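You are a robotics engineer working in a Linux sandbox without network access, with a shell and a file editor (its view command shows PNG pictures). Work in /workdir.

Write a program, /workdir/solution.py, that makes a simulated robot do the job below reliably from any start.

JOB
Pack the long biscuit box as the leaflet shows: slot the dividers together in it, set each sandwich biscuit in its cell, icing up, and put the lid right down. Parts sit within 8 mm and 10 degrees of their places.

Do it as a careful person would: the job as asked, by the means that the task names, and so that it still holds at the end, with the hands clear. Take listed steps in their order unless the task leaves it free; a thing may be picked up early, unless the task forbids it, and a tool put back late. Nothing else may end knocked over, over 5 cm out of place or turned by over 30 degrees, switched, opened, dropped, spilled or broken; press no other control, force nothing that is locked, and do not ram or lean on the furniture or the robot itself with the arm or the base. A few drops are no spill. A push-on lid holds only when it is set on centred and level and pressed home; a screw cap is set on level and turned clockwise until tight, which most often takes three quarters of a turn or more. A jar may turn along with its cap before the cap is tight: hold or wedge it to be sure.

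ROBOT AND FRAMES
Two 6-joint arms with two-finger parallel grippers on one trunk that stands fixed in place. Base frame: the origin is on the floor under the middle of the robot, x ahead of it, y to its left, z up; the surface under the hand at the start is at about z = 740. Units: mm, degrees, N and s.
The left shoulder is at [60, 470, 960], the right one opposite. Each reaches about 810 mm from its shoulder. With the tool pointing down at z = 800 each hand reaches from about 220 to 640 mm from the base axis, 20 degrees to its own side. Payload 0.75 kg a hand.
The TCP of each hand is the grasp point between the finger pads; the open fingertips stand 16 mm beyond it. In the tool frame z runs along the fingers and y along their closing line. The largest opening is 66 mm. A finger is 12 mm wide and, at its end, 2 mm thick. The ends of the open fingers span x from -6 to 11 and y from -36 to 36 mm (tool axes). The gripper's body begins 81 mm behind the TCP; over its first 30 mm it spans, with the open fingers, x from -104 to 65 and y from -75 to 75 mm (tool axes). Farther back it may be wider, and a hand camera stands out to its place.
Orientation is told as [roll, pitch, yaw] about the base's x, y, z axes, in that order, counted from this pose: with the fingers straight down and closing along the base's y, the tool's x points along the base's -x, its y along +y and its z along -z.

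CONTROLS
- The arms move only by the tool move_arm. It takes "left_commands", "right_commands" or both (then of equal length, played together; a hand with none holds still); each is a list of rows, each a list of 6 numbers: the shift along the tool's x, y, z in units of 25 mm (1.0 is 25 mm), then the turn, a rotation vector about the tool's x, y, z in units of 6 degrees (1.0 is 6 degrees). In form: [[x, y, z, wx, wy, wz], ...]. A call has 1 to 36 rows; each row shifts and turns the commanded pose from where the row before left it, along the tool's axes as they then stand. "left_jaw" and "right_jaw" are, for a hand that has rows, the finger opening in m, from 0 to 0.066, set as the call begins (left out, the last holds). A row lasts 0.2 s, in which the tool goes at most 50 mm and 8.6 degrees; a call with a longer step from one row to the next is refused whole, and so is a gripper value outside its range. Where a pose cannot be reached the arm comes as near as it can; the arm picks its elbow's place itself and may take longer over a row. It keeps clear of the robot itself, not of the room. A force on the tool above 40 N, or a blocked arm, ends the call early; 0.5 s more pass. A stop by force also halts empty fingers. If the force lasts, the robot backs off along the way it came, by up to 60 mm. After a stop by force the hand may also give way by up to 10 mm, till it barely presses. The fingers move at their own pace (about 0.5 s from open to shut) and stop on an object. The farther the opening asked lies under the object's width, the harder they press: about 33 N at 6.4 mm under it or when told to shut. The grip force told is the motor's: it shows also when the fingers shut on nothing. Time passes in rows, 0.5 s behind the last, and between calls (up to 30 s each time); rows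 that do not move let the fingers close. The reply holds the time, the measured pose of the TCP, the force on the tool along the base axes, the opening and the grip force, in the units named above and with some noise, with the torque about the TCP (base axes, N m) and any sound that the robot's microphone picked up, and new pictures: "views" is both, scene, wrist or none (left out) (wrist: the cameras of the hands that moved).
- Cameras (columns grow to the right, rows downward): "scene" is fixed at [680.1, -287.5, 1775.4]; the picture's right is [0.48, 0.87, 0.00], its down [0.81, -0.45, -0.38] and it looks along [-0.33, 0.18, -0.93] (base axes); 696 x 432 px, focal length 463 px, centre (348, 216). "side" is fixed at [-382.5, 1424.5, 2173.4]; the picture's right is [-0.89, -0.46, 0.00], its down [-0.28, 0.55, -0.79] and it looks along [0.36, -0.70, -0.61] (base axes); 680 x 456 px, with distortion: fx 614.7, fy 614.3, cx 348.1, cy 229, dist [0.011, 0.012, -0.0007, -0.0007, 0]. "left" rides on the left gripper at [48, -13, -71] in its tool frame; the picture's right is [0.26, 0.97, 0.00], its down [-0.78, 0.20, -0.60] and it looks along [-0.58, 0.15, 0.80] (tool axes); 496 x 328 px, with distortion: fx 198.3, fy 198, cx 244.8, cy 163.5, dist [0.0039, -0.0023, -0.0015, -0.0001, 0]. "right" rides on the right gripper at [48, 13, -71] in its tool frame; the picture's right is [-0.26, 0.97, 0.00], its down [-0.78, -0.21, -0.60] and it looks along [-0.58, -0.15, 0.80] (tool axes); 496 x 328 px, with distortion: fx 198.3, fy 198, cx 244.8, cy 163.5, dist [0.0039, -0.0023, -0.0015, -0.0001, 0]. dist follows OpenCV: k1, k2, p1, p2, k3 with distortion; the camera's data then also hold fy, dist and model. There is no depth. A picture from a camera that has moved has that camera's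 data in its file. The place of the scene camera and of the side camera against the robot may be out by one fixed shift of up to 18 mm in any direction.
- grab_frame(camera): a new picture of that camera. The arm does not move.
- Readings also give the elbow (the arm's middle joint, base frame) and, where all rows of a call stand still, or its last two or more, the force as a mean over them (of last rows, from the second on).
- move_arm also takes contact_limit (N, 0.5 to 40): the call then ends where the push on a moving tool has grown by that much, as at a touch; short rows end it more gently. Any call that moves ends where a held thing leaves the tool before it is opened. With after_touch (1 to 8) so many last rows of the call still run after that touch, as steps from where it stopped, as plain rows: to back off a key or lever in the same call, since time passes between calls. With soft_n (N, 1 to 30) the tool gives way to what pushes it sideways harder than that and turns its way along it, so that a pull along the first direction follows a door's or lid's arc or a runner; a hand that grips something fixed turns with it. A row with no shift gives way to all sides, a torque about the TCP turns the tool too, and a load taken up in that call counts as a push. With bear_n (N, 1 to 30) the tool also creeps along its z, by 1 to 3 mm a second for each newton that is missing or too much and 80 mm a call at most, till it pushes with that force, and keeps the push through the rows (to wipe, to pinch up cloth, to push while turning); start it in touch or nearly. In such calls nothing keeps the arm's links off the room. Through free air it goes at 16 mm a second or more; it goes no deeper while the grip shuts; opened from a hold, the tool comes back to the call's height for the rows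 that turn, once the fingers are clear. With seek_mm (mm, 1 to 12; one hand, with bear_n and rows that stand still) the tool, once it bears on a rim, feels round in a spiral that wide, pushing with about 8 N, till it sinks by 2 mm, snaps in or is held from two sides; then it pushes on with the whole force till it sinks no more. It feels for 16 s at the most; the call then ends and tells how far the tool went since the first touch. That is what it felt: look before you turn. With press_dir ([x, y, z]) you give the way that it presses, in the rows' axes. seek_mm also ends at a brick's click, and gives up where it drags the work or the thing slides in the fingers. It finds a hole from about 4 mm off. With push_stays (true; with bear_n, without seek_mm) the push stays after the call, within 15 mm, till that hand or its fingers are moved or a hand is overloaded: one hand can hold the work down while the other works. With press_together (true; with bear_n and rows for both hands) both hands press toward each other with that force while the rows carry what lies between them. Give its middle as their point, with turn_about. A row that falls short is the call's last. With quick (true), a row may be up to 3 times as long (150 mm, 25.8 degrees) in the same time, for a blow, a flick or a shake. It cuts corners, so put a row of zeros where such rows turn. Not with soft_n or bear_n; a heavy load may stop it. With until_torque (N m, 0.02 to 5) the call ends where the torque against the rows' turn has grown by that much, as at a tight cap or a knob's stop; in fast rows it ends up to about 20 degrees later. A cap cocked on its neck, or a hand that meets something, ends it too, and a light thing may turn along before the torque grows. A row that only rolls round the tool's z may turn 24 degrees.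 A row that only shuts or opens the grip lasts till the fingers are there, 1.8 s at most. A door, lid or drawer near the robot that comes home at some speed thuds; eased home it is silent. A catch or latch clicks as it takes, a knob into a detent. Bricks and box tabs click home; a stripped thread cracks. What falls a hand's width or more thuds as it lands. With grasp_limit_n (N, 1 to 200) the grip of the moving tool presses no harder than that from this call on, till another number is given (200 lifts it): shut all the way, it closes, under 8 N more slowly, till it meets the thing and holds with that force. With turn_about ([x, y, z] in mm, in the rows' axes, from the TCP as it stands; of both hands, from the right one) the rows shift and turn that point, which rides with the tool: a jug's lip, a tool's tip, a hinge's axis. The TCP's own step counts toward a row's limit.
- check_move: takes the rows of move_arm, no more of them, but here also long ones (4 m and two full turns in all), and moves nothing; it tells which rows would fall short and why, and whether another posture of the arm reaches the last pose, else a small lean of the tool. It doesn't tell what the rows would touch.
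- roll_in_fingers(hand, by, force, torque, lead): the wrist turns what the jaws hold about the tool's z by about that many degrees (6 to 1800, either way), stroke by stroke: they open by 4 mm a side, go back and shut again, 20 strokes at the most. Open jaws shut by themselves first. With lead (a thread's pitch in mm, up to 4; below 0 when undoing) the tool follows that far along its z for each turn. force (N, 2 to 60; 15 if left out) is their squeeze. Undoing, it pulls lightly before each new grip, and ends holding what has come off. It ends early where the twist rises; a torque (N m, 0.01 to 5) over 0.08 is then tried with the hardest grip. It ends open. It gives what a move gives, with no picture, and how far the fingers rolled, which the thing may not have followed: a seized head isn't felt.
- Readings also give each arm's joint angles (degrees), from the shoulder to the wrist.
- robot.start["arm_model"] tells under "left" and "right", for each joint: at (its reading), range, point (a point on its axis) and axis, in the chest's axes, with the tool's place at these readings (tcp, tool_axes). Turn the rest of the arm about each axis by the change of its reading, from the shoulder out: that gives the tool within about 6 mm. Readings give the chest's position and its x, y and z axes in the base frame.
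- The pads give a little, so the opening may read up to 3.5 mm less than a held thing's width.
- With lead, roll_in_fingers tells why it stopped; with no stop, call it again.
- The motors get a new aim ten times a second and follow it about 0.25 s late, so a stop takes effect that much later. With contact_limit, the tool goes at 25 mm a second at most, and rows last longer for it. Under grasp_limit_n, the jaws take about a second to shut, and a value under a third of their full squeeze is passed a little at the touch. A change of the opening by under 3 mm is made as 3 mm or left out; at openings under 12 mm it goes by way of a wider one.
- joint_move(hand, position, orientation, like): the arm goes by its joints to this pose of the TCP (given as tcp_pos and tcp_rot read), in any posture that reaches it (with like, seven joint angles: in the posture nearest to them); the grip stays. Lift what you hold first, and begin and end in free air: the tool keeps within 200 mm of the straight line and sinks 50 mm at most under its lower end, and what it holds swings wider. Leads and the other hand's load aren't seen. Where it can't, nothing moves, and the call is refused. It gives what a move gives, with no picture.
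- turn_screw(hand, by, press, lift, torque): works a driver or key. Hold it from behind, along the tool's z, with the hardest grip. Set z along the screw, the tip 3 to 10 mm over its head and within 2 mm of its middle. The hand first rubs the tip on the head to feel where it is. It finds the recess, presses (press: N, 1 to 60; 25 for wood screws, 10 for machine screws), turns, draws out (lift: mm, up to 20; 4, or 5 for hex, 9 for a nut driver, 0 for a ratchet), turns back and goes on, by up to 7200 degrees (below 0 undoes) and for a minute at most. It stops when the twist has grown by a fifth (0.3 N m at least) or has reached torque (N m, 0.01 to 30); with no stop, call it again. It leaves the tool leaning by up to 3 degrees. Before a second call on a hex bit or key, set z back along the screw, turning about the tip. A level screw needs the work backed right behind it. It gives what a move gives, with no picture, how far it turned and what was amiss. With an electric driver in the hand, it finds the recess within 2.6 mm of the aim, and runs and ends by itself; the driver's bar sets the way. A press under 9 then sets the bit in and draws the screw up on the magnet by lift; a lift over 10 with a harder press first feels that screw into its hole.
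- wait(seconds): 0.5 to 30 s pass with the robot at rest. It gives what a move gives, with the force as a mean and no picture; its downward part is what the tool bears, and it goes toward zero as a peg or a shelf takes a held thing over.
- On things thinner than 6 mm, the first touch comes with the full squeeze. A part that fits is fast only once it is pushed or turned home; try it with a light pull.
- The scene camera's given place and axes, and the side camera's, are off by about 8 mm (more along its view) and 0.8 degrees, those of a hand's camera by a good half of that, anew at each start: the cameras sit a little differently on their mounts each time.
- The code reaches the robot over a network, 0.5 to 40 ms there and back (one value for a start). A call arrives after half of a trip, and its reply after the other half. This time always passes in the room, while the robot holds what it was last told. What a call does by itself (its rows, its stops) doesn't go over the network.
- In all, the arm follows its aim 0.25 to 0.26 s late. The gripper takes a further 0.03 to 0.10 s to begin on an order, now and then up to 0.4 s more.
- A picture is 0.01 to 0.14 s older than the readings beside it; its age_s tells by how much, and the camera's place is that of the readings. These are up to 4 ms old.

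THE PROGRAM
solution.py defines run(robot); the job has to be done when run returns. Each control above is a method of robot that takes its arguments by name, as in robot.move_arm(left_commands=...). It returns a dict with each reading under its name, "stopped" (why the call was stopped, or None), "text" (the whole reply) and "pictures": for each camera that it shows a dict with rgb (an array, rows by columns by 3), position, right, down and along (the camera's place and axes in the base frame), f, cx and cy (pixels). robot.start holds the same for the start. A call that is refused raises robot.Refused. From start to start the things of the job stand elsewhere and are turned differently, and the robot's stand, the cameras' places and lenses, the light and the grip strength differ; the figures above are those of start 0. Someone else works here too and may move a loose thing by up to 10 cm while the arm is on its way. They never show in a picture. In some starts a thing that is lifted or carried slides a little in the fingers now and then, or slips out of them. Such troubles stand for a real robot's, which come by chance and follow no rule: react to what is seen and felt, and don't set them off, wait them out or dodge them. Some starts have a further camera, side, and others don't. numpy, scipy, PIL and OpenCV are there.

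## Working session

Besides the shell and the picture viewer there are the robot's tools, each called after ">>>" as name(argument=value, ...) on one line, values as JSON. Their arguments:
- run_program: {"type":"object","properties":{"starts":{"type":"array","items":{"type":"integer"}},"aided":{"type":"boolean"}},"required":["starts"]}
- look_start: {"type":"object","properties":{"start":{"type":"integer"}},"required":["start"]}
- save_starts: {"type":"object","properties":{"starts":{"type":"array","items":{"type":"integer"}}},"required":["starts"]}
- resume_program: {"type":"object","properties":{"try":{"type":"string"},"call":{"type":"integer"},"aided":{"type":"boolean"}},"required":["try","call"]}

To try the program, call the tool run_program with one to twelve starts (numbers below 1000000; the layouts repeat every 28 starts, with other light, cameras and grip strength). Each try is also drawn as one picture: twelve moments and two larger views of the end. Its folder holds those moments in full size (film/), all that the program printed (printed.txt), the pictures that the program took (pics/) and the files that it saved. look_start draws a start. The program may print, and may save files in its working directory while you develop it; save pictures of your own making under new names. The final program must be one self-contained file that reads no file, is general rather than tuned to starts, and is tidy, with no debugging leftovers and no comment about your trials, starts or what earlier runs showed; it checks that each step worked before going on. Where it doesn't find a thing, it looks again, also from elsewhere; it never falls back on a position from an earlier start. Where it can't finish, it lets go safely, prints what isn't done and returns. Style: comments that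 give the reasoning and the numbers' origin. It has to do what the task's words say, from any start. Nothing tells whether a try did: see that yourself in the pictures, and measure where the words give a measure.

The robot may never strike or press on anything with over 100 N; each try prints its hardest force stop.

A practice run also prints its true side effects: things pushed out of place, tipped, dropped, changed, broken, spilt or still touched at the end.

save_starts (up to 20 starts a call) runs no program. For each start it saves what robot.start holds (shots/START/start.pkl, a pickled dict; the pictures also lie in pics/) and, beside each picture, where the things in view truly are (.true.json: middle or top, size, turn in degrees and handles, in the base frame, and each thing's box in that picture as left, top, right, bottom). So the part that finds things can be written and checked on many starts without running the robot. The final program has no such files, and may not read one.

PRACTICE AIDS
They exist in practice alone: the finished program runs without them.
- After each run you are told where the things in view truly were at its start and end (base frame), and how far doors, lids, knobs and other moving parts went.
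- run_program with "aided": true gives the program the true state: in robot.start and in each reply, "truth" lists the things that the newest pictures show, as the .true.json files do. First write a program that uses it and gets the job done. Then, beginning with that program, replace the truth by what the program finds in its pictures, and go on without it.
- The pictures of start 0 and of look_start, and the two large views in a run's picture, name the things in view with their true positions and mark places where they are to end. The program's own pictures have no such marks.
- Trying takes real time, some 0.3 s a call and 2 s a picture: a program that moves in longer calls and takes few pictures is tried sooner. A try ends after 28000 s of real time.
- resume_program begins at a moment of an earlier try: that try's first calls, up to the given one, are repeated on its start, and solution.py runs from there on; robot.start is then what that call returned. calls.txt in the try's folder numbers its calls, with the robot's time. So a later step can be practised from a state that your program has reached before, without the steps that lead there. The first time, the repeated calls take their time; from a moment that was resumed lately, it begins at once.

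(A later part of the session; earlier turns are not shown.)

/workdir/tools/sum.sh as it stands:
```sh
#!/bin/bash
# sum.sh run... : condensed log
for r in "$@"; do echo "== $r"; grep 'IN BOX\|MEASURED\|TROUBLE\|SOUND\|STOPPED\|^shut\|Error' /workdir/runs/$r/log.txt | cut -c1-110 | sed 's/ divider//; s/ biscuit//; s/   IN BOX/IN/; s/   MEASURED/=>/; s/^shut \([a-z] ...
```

>>> run_program(starts=[28,29,37,47,45,33])

```text
start 28: the program ran to its end; ended at 552 s after 303 calls; force stops 0; side effects: none; picture: runs/024_start28/film.png
truly, at the start (base frame, mm): long biscuit box middle [369.0, -132.0, 757.0], turned -98.0 degrees; long divider middle [331.0, -439.0, 759.0], turned -90.0 degrees; short divider middle [460.0, -364.0, 759.0], turned 0.0 degrees; short divider middle [461.0, -414.0, 759.0], turned 0.0 degrees; short divider middle [461.0, -464.0, 759.0], turned 0.0 degrees; short divider middle [461.0, -514.0, 759.0], turned 0.0 degrees; heart sandwich biscuit middle [370.0, 106.0, 754.0], turned -93.0 degrees; flower sandwich biscuit middle [311.0, 242.0, 754.0], turned -93.0 degrees; round sandwich biscuit middle [505.0, 165.0, 754.0], turned -93.0 degrees; heart sandwich biscuit middle [377.0, 238.0, 754.0], turned -93.0 degrees; flower sandwich biscuit middle [436.0, 103.0, 754.0], turned -93.0 degrees; flower sandwich biscuit middle [308.0, 176.0, 754.0], turned -93.0 degrees; heart sandwich biscuit middle [443.0, 234.0, 754.0], turned -93.0 degrees; round sandwich biscuit middle [502.0, 99.0, 754.0], turned -93.0 degrees; flower sandwich biscuit middle [374.0, 172.0, 754.0], turned -93.0 degrees; heart sandwich biscuit middle [304.0, 110.0, 754.0], turned -93.0 degrees
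truly, at the end (base frame, mm): long biscuit box middle [351.0, -133.0, 757.0], turned -82.0 degrees; long divider middle [350.0, -134.0, 757.0], turned -82.0 degrees; short divider middle [361.0, -211.0, 757.0], turned 7.0 degrees; short divider middle [354.0, -160.0, 757.0], turned 5.0 degrees; short divider middle [340.0, -57.0, 757.0], turned 8.0 degrees; short divider middle [346.0, -108.0, 757.0], turned 19.0 degrees; heart sandwich biscuit middle [370.0, 106.0, 754.0], turned -93.0 degrees; flower sandwich biscuit middle [311.0, 242.0, 754.0], turned -93.0 degrees; round sandwich biscuit middle [505.0, 165.0, 754.0], turned -93.0 degrees; heart sandwich biscuit middle [377.0, 238.0, 754.0], turned -93.0 degrees; flower sandwich biscuit middle [363.0, -76.0, 754.0], turned -94.0 degrees; flower sandwich biscuit middle [308.0, 176.0, 754.0], turned -93.0 degrees; heart sandwich biscuit middle [443.0, 234.0, 754.0], turned -93.0 degrees; round sandwich biscuit middle [502.0, 99.0, 754.0], turned -93.0 degrees; flower sandwich biscuit middle [374.0, 172.0, 754.0], turned -93.0 degrees; heart sandwich biscuit middle [366.0, -26.0, 754.0], turned -82.0 degrees
Trouble: the short divider doesn't go into its slot.
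Trouble: the short divider doesn't go into its slot.
Trouble: the flower doesn't show in its place.
Trouble: the fingers have missed the flower.
Trouble: the flower isn't where it was.
Trouble: the fingers have missed the flower.
Trouble: the flower isn't where it was.
Trouble: the flower isn't where it was.
Not done. Still to be packed: flower, round biscuit, heart, flower, flower, heart, round biscuit, flower, heart, lid.

start 29: the program ran to its end; ended at 573 s after 317 calls; force stops 0; side effects: none; picture: runs/024_start29/film.png
truly, at the start (base frame, mm): long biscuit box middle [410.0, -16.0, 757.0], turned -71.0 degrees; long divider middle [389.0, -333.0, 759.0], turned -101.0 degrees; short divider middle [531.0, -284.0, 759.0], turned -11.0 degrees; short divider middle [521.0, -333.0, 759.0], turned -11.0 degrees; short divider middle [512.0, -382.0, 759.0], turned -11.0 degrees; short divider middle [502.0, -431.0, 759.0], turned -11.0 degrees; heart sandwich biscuit middle [460.0, 229.0, 754.0], turned -90.0 degrees; flower sandwich biscuit middle [395.0, 361.0, 754.0], turned -90.0 degrees; round sandwich biscuit middle [592.0, 294.0, 754.0], turned -90.0 degrees; heart sandwich biscuit middle [461.0, 361.0, 754.0], turned -90.0 degrees; flower sandwich biscuit middle [526.0, 228.0, 754.0], turned -90.0 degrees; flower sandwich biscuit middle [394.0, 295.0, 754.0], turned -90.0 degrees; heart sandwich biscuit middle [527.0, 361.0, 754.0], turned -90.0 degrees; round sandwich biscuit middle [592.0, 228.0, 754.0], turned -90.0 degrees; flower sandwich biscuit middle [460.0, 295.0, 754.0], turned -90.0 degrees; heart sandwich biscuit middle [394.0, 229.0, 754.0], turned -90.0 degrees
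truly, at the end (base frame, mm): long biscuit box middle [416.0, -8.0, 757.0], turned -69.0 degrees; long divider middle [416.0, -7.0, 757.0], turned -69.0 degrees; short divider middle [444.0, -80.0, 757.0], turned 21.0 degrees; short divider middle [406.0, 17.0, 757.0], turned 21.0 degrees; short divider middle [425.0, -32.0, 757.0], turned 21.0 degrees; short divider middle [388.0, 65.0, 757.0], turned 23.0 degrees; heart sandwich biscuit middle [460.0, 229.0, 754.0], turned -90.0 degrees; flower sandwich biscuit middle [420.0, 51.0, 754.0], turned -69.0 degrees; round sandwich biscuit middle [434.0, 2.0, 754.0], turned -67.0 degrees; heart sandwich biscuit middle [402.0, 101.0, 754.0], turned -62.0 degrees; flower sandwich biscuit middle [526.0, 228.0, 754.0], turned -90.0 degrees; flower sandwich biscuit middle [394.0, 295.0, 754.0], turned -90.0 degrees; heart sandwich biscuit middle [463.0, -48.0, 754.0], turned -66.0 degrees; round sandwich biscuit middle [592.0, 228.0, 754.0], turned -90.0 degrees; flower sandwich biscuit middle [457.0, 308.0, 754.0], turned -92.0 degrees; heart sandwich biscuit middle [394.0, 229.0, 754.0], turned -90.0 degrees
Trouble: the short divider doesn't go into its slot.
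Trouble: the left arm can't reach [301. -32. 780.].
Trouble: the left arm can't reach [479. -95. 827.].
Trouble: the left arm can't reach [300. -33. 780.].
Trouble: the left arm can't reach [478. -95. 828.].
Trouble: the left arm can't reach [301. -32. 779.].
Trouble: the left arm can't reach [479. -95. 827.].
Not done. Still to be packed: flower, flower, heart, round biscuit, flower, heart, lid.

start 37: the program ran to its end; ended at 1020 s after 555 calls; force stops 0; side effects: none; picture: runs/024_start37/film.png
truly, at the start (base frame, mm): long biscuit box middle [473.0, -119.0, 757.0], turned -99.0 degrees; long divider middle [442.0, -421.0, 759.0], turned -104.0 degrees; short divider middle [598.0, -411.0, 759.0], turned -24.0 degrees; short divider middle [578.0, -457.0, 759.0], turned -24.0 degrees; short divider middle [558.0, -503.0, 759.0], turned -24.0 degrees; short divider middle [538.0, -549.0, 759.0], turned -24.0 degrees; heart sandwich biscuit middle [522.0, 113.0, 754.0], turned -82.0 degrees; flower sandwich biscuit middle [439.0, 235.0, 754.0], turned -82.0 degrees; round sandwich biscuit middle [644.0, 196.0, 754.0], turned -82.0 degrees; heart sandwich biscuit middle [504.0, 244.0, 754.0], turned -82.0 degrees; flower sandwich biscuit middle [587.0, 122.0, 754.0], turned -82.0 degrees; flower sandwich biscuit middle [447.0, 170.0, 754.0], turned -82.0 degrees; heart sandwich biscuit middle [569.0, 253.0, 754.0], turned -82.0 degrees; round sandwich biscuit middle [653.0, 131.0, 754.0], turned -82.0 degrees; flower sandwich biscuit middle [513.0, 179.0, 754.0], turned -82.0 degrees; heart sandwich biscuit middle [456.0, 104.0, 754.0], turned -82.0 degrees
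truly, at the end (base frame, mm): long biscuit box middle [524.0, -146.0, 757.0], turned -91.0 degrees; long divider middle [452.0, -122.0, 781.0], turned -131.0 degrees; short divider middle [435.0, -141.0, 775.0], turned -46.0 degrees; short divider middle [502.0, -65.0, 799.0], turned -51.0 degrees; short divider middle [402.0, -179.0, 763.0], turned -52.0 degrees; short divider middle [469.0, -103.0, 787.0], turned -48.0 degrees; heart sandwich biscuit middle [497.0, -94.0, 754.0], turned -90.0 degrees; flower sandwich biscuit middle [545.0, -97.0, 754.0], turned -91.0 degrees; round sandwich biscuit middle [551.0, -146.0, 762.0], turned -105.0 degrees; heart sandwich biscuit middle [543.0, -201.0, 754.0], turned -94.0 degrees; flower sandwich biscuit middle [544.0, -248.0, 754.0], turned -91.0 degrees; flower sandwich biscuit middle [447.0, 170.0, 754.0], turned -82.0 degrees; heart sandwich biscuit middle [553.0, -40.0, 754.0], turned -93.0 degrees; round sandwich biscuit middle [495.0, -142.0, 754.0], turned -120.0 degrees; flower sandwich biscuit middle [499.0, -41.0, 754.0], turned -92.0 degrees; heart sandwich biscuit middle [456.0, 104.0, 754.0], turned -82.0 degrees
Trouble: the short divider doesn't go into its slot.
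Trouble: the round biscuit doesn't sit right.
Trouble: the fingers have missed the round biscuit.
Trouble: the round biscuit isn't where it was.
Trouble: the fingers have missed the round biscuit.
Trouble: the round biscuit isn't where it was.
Trouble: the round biscuit has slipped out of the fingers.
Not done. Still to be packed: round biscuit, flower, heart, lid.

start 47: the program ran to its end; ended at 516 s after 276 calls; force stops 0; side effects: none; picture: runs/024_start47/film.png
truly, at the start (base frame, mm): long biscuit box middle [332.0, -125.0, 757.0], turned -90.0 degrees; long divider middle [260.0, -418.0, 759.0], turned 62.0 degrees; short divider middle [425.0, -389.0, 759.0], turned -13.0 degrees; short divider middle [413.0, -438.0, 759.0], turned -13.0 degrees; short divider middle [402.0, -486.0, 759.0], turned -13.0 degrees; short divider middle [390.0, -535.0, 759.0], turned -13.0 degrees; heart sandwich biscuit middle [348.0, 102.0, 754.0], turned -85.0 degrees; flower sandwich biscuit middle [271.0, 227.0, 754.0], turned -85.0 degrees; round sandwich biscuit middle [474.0, 179.0, 754.0], turned -85.0 degrees; heart sandwich biscuit middle [336.0, 233.0, 754.0], turned -85.0 degrees; flower sandwich biscuit middle [414.0, 108.0, 754.0], turned -85.0 degrees; flower sandwich biscuit middle [277.0, 161.0, 754.0], turned -85.0 degrees; heart sandwich biscuit middle [402.0, 239.0, 754.0], turned -85.0 degrees; round sandwich biscuit middle [480.0, 114.0, 754.0], turned -85.0 degrees; flower sandwich biscuit middle [342.0, 167.0, 754.0], turned -85.0 degrees; heart sandwich biscuit middle [283.0, 96.0, 754.0], turned -85.0 degrees
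truly, at the end (base frame, mm): long biscuit box middle [350.0, -86.0, 757.0], turned -89.0 degrees; long divider middle [351.0, -85.0, 757.0], turned -90.0 degrees; short divider middle [352.0, -163.0, 757.0], turned 0.0 degrees; short divider middle [351.0, -111.0, 757.0], turned 0.0 degrees; short divider middle [351.0, -59.0, 757.0], turned 15.0 degrees; short divider middle [350.0, -7.0, 757.0], turned 0.0 degrees; heart sandwich biscuit middle [348.0, 102.0, 754.0], turned -85.0 degrees; flower sandwich biscuit middle [271.0, 227.0, 754.0], turned -85.0 degrees; round sandwich biscuit middle [474.0, 179.0, 754.0], turned -85.0 degrees; heart sandwich biscuit middle [336.0, 233.0, 754.0], turned -85.0 degrees; flower sandwich biscuit middle [370.0, -33.0, 754.0], turned -91.0 degrees; flower sandwich biscuit middle [277.0, 161.0, 754.0], turned -85.0 degrees; heart sandwich biscuit middle [402.0, 239.0, 754.0], turned -85.0 degrees; round sandwich biscuit middle [480.0, 114.0, 754.0], turned -85.0 degrees; flower sandwich biscuit middle [342.0, 167.0, 754.0], turned -85.0 degrees; heart sandwich biscuit middle [374.0, 18.0, 754.0], turned -92.0 degrees
Trouble: the flower doesn't sit right.
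Trouble: the fingers have missed the flower.
Trouble: the flower has slipped out of the fingers.
Trouble: the fingers have missed the flower.
Trouble: the flower isn't where it was.
Trouble: the fingers have missed the flower.
Not done. Still to be packed: flower, round biscuit, heart, flower, flower, heart, round biscuit, flower, heart, lid.

start 45: the program ran to its end; ended at 126 s after 68 calls; force stops 0; side effects: none; picture: runs/024_start45/film.png
truly, at the start (base frame, mm): long biscuit box middle [430.0, 6.0, 757.0], turned -93.0 degrees; long divider middle [359.0, -345.0, 759.0], turned -105.0 degrees; short divider middle [520.0, -248.0, 759.0], turned -8.0 degrees; short divider middle [513.0, -298.0, 759.0], turned -8.0 degrees; short divider middle [506.0, -347.0, 759.0], turned -8.0 degrees; short divider middle [500.0, -397.0, 759.0], turned -8.0 degrees; heart sandwich biscuit middle [440.0, 224.0, 754.0], turned -97.0 degrees; flower sandwich biscuit middle [389.0, 362.0, 754.0], turned -97.0 degrees; round sandwich biscuit middle [578.0, 274.0, 754.0], turned -97.0 degrees; heart sandwich biscuit middle [455.0, 355.0, 754.0], turned -97.0 degrees; flower sandwich biscuit middle [505.0, 216.0, 754.0], turned -97.0 degrees; flower sandwich biscuit middle [382.0, 297.0, 754.0], turned -97.0 degrees; heart sandwich biscuit middle [520.0, 347.0, 754.0], turned -97.0 degrees; round sandwich biscuit middle [571.0, 208.0, 754.0], turned -97.0 degrees; flower sandwich biscuit middle [447.0, 289.0, 754.0], turned -97.0 degrees; heart sandwich biscuit middle [374.0, 231.0, 754.0], turned -97.0 degrees
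truly, at the end (base frame, mm): long biscuit box middle [428.0, 18.0, 757.0], turned -92.0 degrees; long divider middle [427.0, 19.0, 757.0], turned -92.0 degrees; short divider middle [520.0, -249.0, 759.0], turned -8.0 degrees; short divider middle [513.0, -298.0, 759.0], turned -8.0 degrees; short divider middle [506.0, -348.0, 759.0], turned -8.0 degrees; short divider middle [501.0, -398.0, 759.0], turned -8.0 degrees; heart sandwich biscuit middle [440.0, 224.0, 754.0], turned -97.0 degrees; flower sandwich biscuit middle [389.0, 362.0, 754.0], turned -97.0 degrees; round sandwich biscuit middle [578.0, 274.0, 754.0], turned -97.0 degrees; heart sandwich biscuit middle [455.0, 355.0, 754.0], turned -97.0 degrees; flower sandwich biscuit middle [505.0, 216.0, 754.0], turned -97.0 degrees; flower sandwich biscuit middle [382.0, 297.0, 754.0], turned -97.0 degrees; heart sandwich biscuit middle [520.0, 347.0, 754.0], turned -97.0 degrees; round sandwich biscuit middle [571.0, 208.0, 754.0], turned -97.0 degrees; flower sandwich biscuit middle [447.0, 289.0, 754.0], turned -97.0 degrees; heart sandwich biscuit middle [374.0, 231.0, 754.0], turned -97.0 degrees
Trouble: the long divider doesn't go down.
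Trouble: the right arm can't reach [412.  87. 822.].
Trouble: the right arm can't reach [412.  87. 822.].
Trouble: the right arm can't reach [412.  87. 822.].
Trouble: the right arm can't reach [412.  87. 822.].
Trouble: the right arm can't reach [412.  87. 822.].
Trouble: the right arm can't reach [412.  87. 822.].
Not done. Still to be packed: short divider, short divider, short divider, short divider, heart, flower, round biscuit, heart, flower, flower, heart, round biscuit, flower, heart, lid.

start 33: the program ran to its end; ended at 946 s after 528 calls; force stops 0; side effects: gb flower4 is still touched; picture: runs/024_start33/film.png
truly, at the start (base frame, mm): long biscuit box middle [469.0, -163.0, 757.0], turned -92.0 degrees; long divider middle [420.0, -496.0, 759.0], turned 111.0 degrees; short divider middle [583.0, -382.0, 759.0], turned 4.0 degrees; short divider middle [586.0, -432.0, 759.0], turned 4.0 degrees; short divider middle [590.0, -482.0, 759.0], turned 4.0 degrees; short divider middle [593.0, -532.0, 759.0], turned 4.0 degrees; heart sandwich biscuit middle [514.0, 57.0, 754.0], turned -86.0 degrees; flower sandwich biscuit middle [438.0, 184.0, 754.0], turned -86.0 degrees; round sandwich biscuit middle [641.0, 133.0, 754.0], turned -86.0 degrees; heart sandwich biscuit middle [504.0, 189.0, 754.0], turned -86.0 degrees; flower sandwich biscuit middle [580.0, 62.0, 754.0], turned -86.0 degrees; flower sandwich biscuit middle [443.0, 118.0, 754.0], turned -86.0 degrees; heart sandwich biscuit middle [570.0, 194.0, 754.0], turned -86.0 degrees; round sandwich biscuit middle [646.0, 67.0, 754.0], turned -86.0 degrees; flower sandwich biscuit middle [509.0, 123.0, 754.0], turned -86.0 degrees; heart sandwich biscuit middle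 [448.0, 52.0, 754.0], turned -86.0 degrees
truly, at the end (base frame, mm): long biscuit box middle [477.0, -155.0, 757.0], turned -86.0 degrees; long divider middle [476.0, -156.0, 757.0], turned -86.0 degrees; short divider middle [481.0, -234.0, 757.0], turned 4.0 degrees; short divider middle [478.0, -182.0, 757.0], turned 4.0 degrees; short divider middle [474.0, -130.0, 757.0], turned -1.0 degrees; short divider middle [471.0, -78.0, 757.0], turned 23.0 degrees; heart sandwich biscuit middle [529.0, 84.0, 754.0], turned -85.0 degrees; flower sandwich biscuit middle [438.0, -72.0, 777.0], turned -98.0 degrees; round sandwich biscuit middle [500.0, -157.0, 754.0], turned -88.0 degrees; heart sandwich biscuit middle [504.0, 189.0, 754.0], turned -86.0 degrees; flower sandwich biscuit middle [303.0, 413.0, 949.0], turned -60.0 degrees; flower sandwich biscuit middle [440.0, -43.0, 761.0], turned -177.0 degrees; heart sandwich biscuit middle [499.0, -205.0, 754.0], turned -89.0 degrees; round sandwich biscuit middle [646.0, 67.0, 754.0], turned -86.0 degrees; flower sandwich biscuit middle [508.0, -257.0, 754.0], turned -87.0 degrees; heart sandwich biscuit middle [494.0, -44.0, 754.0], turned -87.0 degrees
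Trouble: the short divider doesn't go into its slot.
Trouble: the short divider doesn't go into its slot.
Trouble: the short divider doesn't go into its slot.
Trouble: the heart isn't where it was.
Trouble: the heart doesn't show in the fingers.
Trouble: the heart doesn't show in the fingers.
Trouble: the right arm can't reach [379.  -5. 776.].
Trouble: the flower isn't where it was.
Trouble: the flower doesn't show in its place.
Trouble: the flower doesn't show in its place.
Trouble: the flower doesn't show in its place.
Trouble: no flower is to be seen.
Trouble: the left arm can't reach [440. -50. 823.].
Trouble: the left arm can't reach [440. -50. 823.].
Trouble: the left arm can't reach [567.  66. 823.].
Not done. Still to be packed: flower, heart, round biscuit, flower, heart, lid.
```

```bash
cd /workdir && tools/sum.sh 024_start28 024_start45
```

```text
== 024_start28
shut r 0.8 33.1
IN long [3.0 -12.6 47.1] -1.05 -1.00 -0.08
IN long [-1.1 0.4 30.4] -0.06 -3.65 0.05
IN long [-0.7 -0.2 21.3] -0.21 -2.81 -0.12
=> long [0.1 0.6 -0.4] 0.22 0.16 0.08
shut r 0.8 33.1
IN short [0.7 76.6 44.7] 23.11 -0.16 0.24
IN short [-0.6 77.5 28.0] -0.12 0.42 -0.12
=> short [-0.7 -0.1 -0.4] -0.26 -0.05 0.22
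shut r 0.8 33.0
IN short [-3.1 24.4 45.1] 22.45 0.26 0.17
IN short [-0.6 25.8 27.7] 0.11 0.18 -0.07
=> short [-1.5 0.3 -0.7] -0.13 0.71 0.34
shut r 0.8 32.8
IN short [-3.7 -26.5 46.0] 22.48 -0.08 0.59
IN short [-0.1 -23.7 27.1] 0.02 0.08 -0.17
=> short [-0.7 -0.3 -0.3] 0.33 0.05 0.17
shut r 0.8 33.0
IN short [-0.6 -79.8 47.6] 22.87 -0.36 0.30
IN short [-0.5 -75.5 28.2] 0.09 -0.36 -0.20
TROUBLE the short doesn't go into its slot
IN short [0.3 -79.3 49.6] 23.15 0.82 -1.83
IN short [0.1 -74.7 28.0] 0.24 0.13 -1.01
TROUBLE the short doesn't go into its slot
IN short [0.8 -81.8 42.5] 20.37 -0.64 -1.27
IN short [2.3 -80.0 45.7] 20.71 -0.71 -0.74
IN short [-1.5 -80.4 33.5] -3.50 0.93 -0.76
=> short [1.9 -0.6 -0.0] 0.73 -0.18 0.54
shut r 30.0 4.9
IN heart [27.7 102.4 55.4] -0.72 1.43 -1.42
IN heart [25.5 102.8 46.3] -0.13 0.26 0.03
=> heart None
=> heart [2.1 1.4 0.4] 0.52 -0.00 0.36
=> short [-0.4 -0.2 -0.1] -0.25 -0.42 0.06
shut l 30.0 4.8
IN flower [44.9 48.0 38.8] -1.54 -6.27 -10.27
IN flower [26.2 50.3 46.9] 0.66 0.52 0.12
=> flower None
=> flower None
=> flower None
=> flower None
TROUBLE the flower doesn't show in its place
shut r 0.0 12.9
PLAY STOPPED None ["right hand out of reach, approached as far as the arm can: row 1 (row 1: the arm can't tak
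TROUBLE the fingers have missed the flower
TROUBLE the flower isn't where it was
shut r 13.8 2.2
PLAY STOPPED None ["right hand out of reach, approached as far as the arm can: row 1 (row 1: the arm can't tak
TROUBLE the fingers have missed the flower
TROUBLE the flower isn't where it was
TROUBLE the flower isn't where it was
== 024_start45
shut r 0.8 26.2
IN long [3.1 -11.2 44.4] -2.91 -0.46 0.36
IN long [-1.1 -2.4 23.7] -0.14 -7.00 -0.08
IN long [-0.4 0.7 32.6] -0.06 4.19 0.25
TROUBLE the long doesn't go down
IN long [2.0 -7.5 46.9] -1.26 -0.84 0.01
IN long [-1.3 -2.3 23.2] 0.06 -7.17 0.06
IN long [-0.4 -0.2 25.9] 0.03 -0.41 0.12
=> long [-0.7 0.7 0.3] -0.02 -0.12 0.97
shut r 0.8 25.4
TROUBLE the right arm can't reach [412.  87. 822.]
TROUBLE the right arm can't reach [412.  87. 822.]
TROUBLE the right arm can't reach [412.  87. 822.]
TROUBLE the right arm can't reach [412.  87. 822.]
TROUBLE the right arm can't reach [412.  87. 822.]
TROUBLE the right arm can't reach [412.  87. 822.]
```

View /workdir/runs/024_start28/film.png

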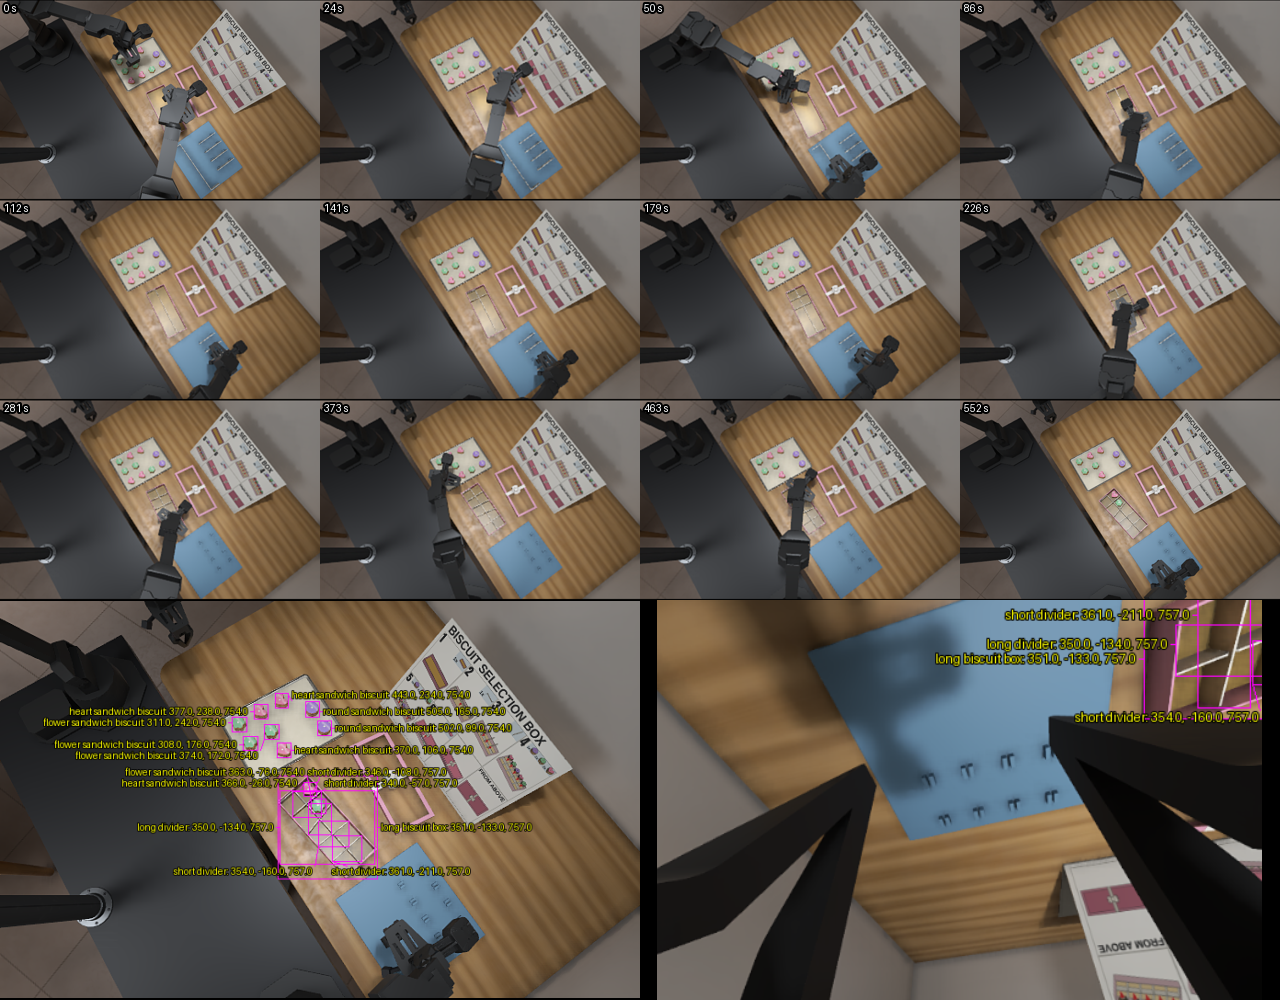

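```bash
cd /workdir && grep -n "TROUBLE\|^shut" runs/024_start28/log.txt | head -12; awk 'NR>=225 && NR<=330' runs/024_start28/log.txt | cut -c1-170
```

```text
56:shut right 0.8 33.1 [334.1 -537.0 759.1] yaw 89.95 tilt 0.10 -0.12
102:shut right 0.8 33.1 [444.7 -463.6 760.4] yaw 0.09 tilt 0.16 0.04
138:shut right 0.8 33.0 [445.5 -514.5 760.1] yaw 0.03 tilt 0.16 0.19
184:shut right 0.8 32.8 [445.1 -414.0 760.7] yaw 0.25 tilt 0.02 -0.14
230:shut right 0.8 33.0 [443.4 -363.6 760.0] yaw 0.13 tilt 0.14 0.05
251:TROUBLE the short divider doesn't go into its slot
274:TROUBLE the short divider doesn't go into its slot
357:shut right 30.0 4.9 [307.4 106.0 758.7] yaw 40.12 tilt -0.01 -21.42
406:shut left 30.0 4.8 [436.7 103.0 756.9] yaw -32.74 tilt -0.24 -21.00
454:TROUBLE the flower doesn't show in its place
468:shut right 0.0 12.9 [384.2 -38.5 769.5] yaw 19.11 tilt 1.55 -1.32
470:TROUBLE the fingers have missed the flower
      -> short divider [464.3 -363.8 746.0] yaw 0.05 tilt 0.00 0.00 off [ 0.52 -0.06 -0.5  -1.39  0.35  0.81]
      mv r by [  0.72  -0.17 -17.28] err [ 1.03 -0.54  0.61] str 400 sag [-0.02 -0.77 -0.65 -0.03 -0.3   0.15]
      mv r by [-1.03  0.54 -0.61] err [ 0.31 -0.   -0.19] str 400 sag [-0.01 -0.84 -0.55 -0.05 -0.4   0.14]
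      mv r by [ -0.31   0.   -15.81] err [1.68 0.3  1.24] str 399 sag [-0.   -0.8  -0.45 -0.03 -0.41  0.11]
      mv r by [-1.68 -0.3  -1.24] err [ 0.06 -0.19 -0.37] str 399 sag [ 0.01 -0.79 -0.52 -0.03 -0.27  0.17]
shut right 0.8 33.0 [443.4 -363.6 760.0] yaw 0.13 tilt 0.14 0.05
      mv r by [ 0.    0.   43.49] err [ 0.07 -0.43 -1.29] str 403 sag [ 0.01 -0.79 -0.52 -0.03 -0.27  0.17]
      mv r by [-101.85  151.19    1.35] err [-0.75 -0.16 -1.11] str 386 sag [-0.05 -0.87 -0.52  0.06 -0.29 -0.05]
look 39 right t=256.1 open 0.8 [340.7 -213.5 801.7] yaw 14.50 tilt -0.34 0.24
   fit 67 <genexpr> short divider m23 s1.00 pic 39 [-0.55 -0.01 -0.34 -0.03  0.03  0.02]
   fit 68 <genexpr> short divider m23 s1.00 pic 39 [-0.49  0.01 -0.78 -0.02 -0.01  0.13]
   fit 69 locate box m203 s0.93 pic 39 
      -> box [373.0 -129.7 740.1] yaw -8.36 tilt 0.00 0.00 off [ 0.52 -0.05 -0.49 -1.52  0.54  0.81]
   IN BOX short divider [-0.6 -79.8 47.6] yaw 22.87 tilt -0.36 0.30
      mv r by [  0.95   2.15 -10.29] err [0.45 0.12 0.44] str 386 sag [-0.04 -0.88 -0.45  0.07 -0.37 -0.  ]
      mv r by [-0.45 -0.12 -9.44] err [0.23 0.38 0.49] str 384 sag [-0.04 -0.88 -0.45  0.07 -0.37 -0.  ]
      mv r by [-0.68  7.92 -1.49] err [-0.47  0.89  0.31] str 390 sag [-0.04 -0.88 -0.45  0.07 -0.37 -0.  ]
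look 40 right t=263.3 open 0.8 [340.7 -202.4 781.8] yaw -8.11 tilt 0.02 -0.03
   fit 70 <genexpr> short divider m22 s1.00 pic 40 [ 0.03 -0.01 -0.22 -0.03 -0.03  0.04]
   fit 71 <genexpr> short divider m22 s1.00 pic 40 [ 0.07 -0.03 -0.44 -0.04 -0.04  0.19]
   fit 72 locate box m160 s0.95 pic 40 
      -> box [372.6 -132.3 740.1] yaw -7.85 tilt 0.00 0.00 off [ 0.52 -0.08 -0.49 -2.1   0.82  0.8 ]
   IN BOX short divider [-0.5 -75.5 28.2] yaw 0.09 tilt -0.36 -0.20
      mv r by [  0.29  -1.99 -26.5 ] err [-0.23  2.35  9.96] str 386 sag [-0.04 -0.88 -0.45  0.07 -0.37 -0.  ]
      mv r by [ 0.77  1.61 -9.96] err [ 1.08  1.31 10.17] str 389 sag [-0.04 -0.88 -0.45  0.07 -0.37 -0.  ]
      mv r by [ -2.17  -9.23 -10.17] err [2.42 9.03 9.63] str 383 sag [-0.04 -0.88 -0.45  0.07 -0.37 -0.  ]
TROUBLE the short divider doesn't go into its slot
      mv r by [ 0.    0.   37.74] err [-1.77 -0.86 -0.87] str 388 sag [-0.04 -0.88 -0.45  0.07 -0.37 -0.  ]
      mv r by [  0.43 -12.49   0.3 ] err [0.88 1.28 1.22] str 386 sag [-0.05 -0.73 -0.55  0.02 -0.08  0.05]
look 41 right t=275.1 open 0.8 [342.5 -212.2 803.4] yaw 15.03 tilt 0.59 -0.56
   fit 73 <genexpr> short divider m20 s0.87 pic 41 [-0.15  0.01  0.44  0.03 -1.31  0.09]
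   fit 74 <genexpr> short divider m24 s1.00 pic 41 [-0.24 -0.05 -0.16 -0.03 -4.08  0.12]
   fit 75 locate box m218 s0.95 pic 41 
      -> box [374.3 -127.4 740.0] yaw -8.46 tilt 0.00 0.00 off [ 0.52 -0.04 -0.48 -1.51  0.59  0.81]
   IN BOX short divider [0.3 -79.3 49.6] yaw 23.15 tilt 0.82 -1.83
      mv r by [  0.38   2.31 -11.55] err [-1.93 -0.46 -0.58] str 392 sag [-0.08 -0.71 -0.67 -0.07 -0.1  -0.  ]
      mv r by [1.93 0.46 0.58] err [-1.06 -1.04  0.13] str 392 sag [-0.07 -0.61 -0.83 -0.09 -0.06 -0.  ]
      mv r by [ 1.06  1.04 -0.13] err [ 0.2   0.05 -0.87] str 392 sag [-0.04 -0.71 -0.76 -0.14 -0.1   0.13]
      mv r by [-0.2  -0.05 -8.13] err [0.38 0.69 0.39] str 391 sag [-0.04 -0.71 -0.76 -0.14 -0.1   0.13]
      mv r by [-0.82  7.66 -1.39] err [-0.15  1.84  0.27] str 395 sag [-0.04 -0.71 -0.76 -0.14 -0.1   0.13]
look 42 right t=286.4 open 0.8 [342.2 -198.9 782.1] yaw -8.04 tilt 0.07 1.30
   fit 76 <genexpr> short divider m21 s0.95 pic 42 [ 0.06 -0.04 -0.21 -0.02 -0.89  0.02]
   fit 77 <genexpr> short divider m25 s1.00 pic 42 [-0.05 -0.06 -0.62 -0.06 -2.8  -0.02]
   fit 78 locate box m159 s0.94 pic 42 
      -> box [374.4 -128.0 740.0] yaw -8.37 tilt 0.00 0.00 off [ 0.52  0.02 -0.48 -1.63  0.43  0.81]
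   IN BOX short divider [0.1 -74.7 28.0] yaw 0.24 tilt 0.13 -1.01
      mv r by [ -0.18  -2.61 -25.98] err [ 0.93  3.84 10.99] str 395 sag [-0.04 -0.71 -0.76 -0.14 -0.1   0.13]
      mv r by [ -0.34   0.11 -10.99] err [ 3.44  3.71 10.98] str 399 sag [-0.04 -0.71 -0.76 -0.14 -0.1   0.13]
      mv r by [ -4.61 -11.63 -10.98] err [ 4.43 11.45 11.07] str 392 sag [-0.04 -0.71 -0.76 -0.14 -0.1   0.13]
TROUBLE the short divider doesn't go into its slot
      mv r by [ 0.    0.   36.44] err [ 0.1  -0.61 -0.29] str 399 sag [-0.04 -0.71 -0.76 -0.14 -0.1   0.13]
      mv r by [ -3.51 -15.21  -0.43] err [0.51 0.35 0.76] str 397 sag [-0.01 -0.67 -0.73 -0.2  -0.1   0.17]
look 43 right t=298.4 open 0.8 [343.2 -209.5 803.5] yaw 14.71 tilt 0.12 2.18
   fit 79 <genexpr> short divider m24 s0.96 pic 43 [-0.21 -0.02  0.23  0.04 -2.18  0.08]
   fit 80 <genexpr> short divider m25 s1.00 pic 43 [-0.16 -0.08 -0.04  0.07 -3.75  0.16]
   fit 81 locate box m84 s0.67 pic 43 
      -> box [368.2 -127.2 740.2] yaw -5.76 tilt 0.00 0.00 off [ 0.51  0.77 -0.05 -1.9   0.47  0.88]
   IN BOX short divider [0.8 -81.8 42.5] yaw 20.37 tilt -0.64 -1.27
      mv r by [0.   0.   6.77] err [ 0.34  0.21 -0.66] str 396 sag [-0.01 -0.67 -0.73 -0.2  -0.1   0.17]
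      mv r by [-0.09  3.2   0.22] err [-0.25 -0.79 -0.26] str 402 sag [-0.07 -0.68 -0.75  0.   -0.14 -0.07]
look 44 right t=301.7 open 0.8 [340.5 -210.4 804.5] yaw 17.42 tilt -0.27 4.35
   fit 82 <genexpr> short divider m25 s1.00 pic 44 [ 0.04 -0.03 -0.16 -0.01 -1.29  0.01]
   fit 83 <genexpr> short divider m24 s1.00 pic 44 [ 0.05 -0.06 -0.12 -0.01 -1.37  0.09]
   fit 84 locate box m139 s0.76 pic 44 
      -> box [361.7 -127.0 740.5] yaw -3.48 tilt 0.00 0.00 off [ 0.5   1.12  0.13 -2.07  0.49  0.96]
   IN BOX short divider [2.3 -80.0 45.7] yaw 20.71 tilt -0.71 -0.74
      mv r by [-1.6   1.78 -8.07] err [ 2.26  0.52 -0.32] str 402 sag [ 0.06 -0.76 -0.64 -0.09 -0.04  0.04]
      mv r by [-2.26 -0.52  0.32] err [-1.15 -0.86  0.19] str 402 sag [ 0.05 -0.7  -0.73 -0.1  -0.1  -0.03]
      mv r by [ 1.15  0.86 -0.19] err [ 0.42 -0.46 -0.64] str 402 sag [ 0.05 -0.75 -0.72  0.01 -0.08 -0.01]
      mv r by [-0.42  0.46 -8.36] err [0.74 0.22 1.46] str 401 sag [ 0.05 -0.75 -0.72  0.01 -0.08 -0.01]
      mv r by [-1.88  8.12 -2.46] err [-0.15 -1.34  0.51] str 401 sag [ 0.05 -0.75 -0.72  0.01 -0.08 -0.01]
look 45 right t=312.9 open 0.8 [338.0 -201.1 787.3] yaw -3.29 tilt 0.43 5.15
   fit 85 <genexpr> short divider m23 s0.88 pic 45 [ 2.03 -0.04 -0.06  0.01  0.14 -0.  ]
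   fit 86 <genexpr> short divider m23 s0.88 pic 45 [ 2.03 -0.07 -0.03 -0.    0.18  0.06]
   fit 87 locate box m77 s0.51 pic 45 
      -> box [360.8 -120.0 740.5] yaw -0.18 tilt 0.00 0.00 off [ 0.5   0.53 -0.23 -1.68  0.01  0.87]
   IN BOX short divider [-1.5 -80.4 33.5] yaw -3.50 tilt 0.93 -0.76
      mv r by [  1.63   2.   -31.65] err [2.95 3.29 3.47] str 408 sag [ 0.05 -0.75 -0.72  0.01 -0.08 -0.01]
      mv r by [ 0.    0.   29.54] err [-1.12 -1.18  0.22] str 412 sag [ 0.05 -0.75 -0.72  0.01 -0.08 -0.01]
look 46 right t=322.4 open 65.9 [343.7 -194.9 789.9] yaw 0.81 tilt 0.10 5.39
   fit 88 locate box m243 s0.82 pic 46 
      -> box [367.6 -115.8 740.3] yaw -0.19 tilt 0.00 0.00 off [ 0.51  0.1  -0.42 -2.07  0.24  0.88]
   fit 89 measure short divider m48 s0.79 pic 46 [ 1.87 -0.64 -0.   -0.18  0.53  0.73]
   fit 90 measure short divider m41 s0.66 pic 46 [ 1.43  0.07 -0.05 -0.66  0.32  0.73]
   fit 91 measure short divider m36 s0.71 pic 46 [-0.55 -0.85 -0.3  -0.23  0.29 12.72]
   fit 92 measure short divider m39 s0.78 pic 46 [ -0.88  -0.5   -0.34  -0.08   0.01 -11.22]
   MEASURED short divider [1.9 -0.6 -0.0] yaw 0.73 tilt -0.18 0.54
      mv r by [ -25.66 -245.19  148.29] err [ 0.92 -0.19  3.29] str 329 sag [ 0.09 -0.84 -0.3   0.   -0.57  0.19]
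      mv l by [ 102.81 -229.01   -8.98] err [-0.06  1.77 -1.76] str 485 sag [ 0.03 -1.08 -0.49 -0.12 -0.11  0.07]
look 47 left t=327.8 open 65.9 [405.5 191.5 934.2] yaw -0.07 tilt 0.47 0.37
   fit 93 locate heart m70 s0.97 pic 47 
      -> heart [438.5 228.4 744.0] yaw -3.04 tilt 0.00 0.00 off [ 0.36 -0.51  0.29 -2.62 -0.31  2.11]
   fit 94 locate heart m72 s1.00 pic 47 
      -> heart [373.7 233.7 744.0] yaw -4.44 tilt 0.00 0.00 off [ 0.36 -0.45  0.31 -2.58 -0.43  2.08]
   fit 95 locate flower m66 s0.92 pic 47 
      -> flower [429.6 100.7 744.0] yaw -3.35 tilt 0.00 0.00 off [ 0.35 -0.36  0.38 -2.38 -0.27  2.12]
   fit 96 locate flower m62 s0.86 pic 47 
      -> flower [369.1 170.2 744.0] yaw -4.96 tilt 0.00 0.00 off [ 0.35 -0.32  0.4  -2.3  -0.33  2.15]
   fit 97 locate round biscuit m72 s1.00 pic 47 
      -> round biscuit [500.6 161.4 744.0] yaw -8.64 tilt 0.00 0.00 off [ 0.35 -0.36  0.37 -2.19 -0.49  2.19]
      mv l by [-19.18 -13.69 -24.5 ] err [ 1.46 -1.14  0.92] str 468 sag [-0.05 -1.16 -0.27  0.04 -0.16 -0.07]
look 48 left t=330.4 open 65.9 [388.2 177.5 908.5] yaw 0.01 tilt -0.43 0.07
   fit 98 locate heart m70 s0.97 pic 48 
      -> heart [367.2 104.0 744.0] yaw -1.88 tilt 0.00 0.00 off [ 0.35 -0.42  0.33 -2.28 -0.5   2.17]
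   fit 99 locate heart m19 s0.33 pic 48 
      mv l by [ -2.39 -33.66  -1.54] err [-0.51  0.84 -0.99] str 490 sag [-0.05 -1.16 -0.36  0.01 -0.15 -0.09]
```

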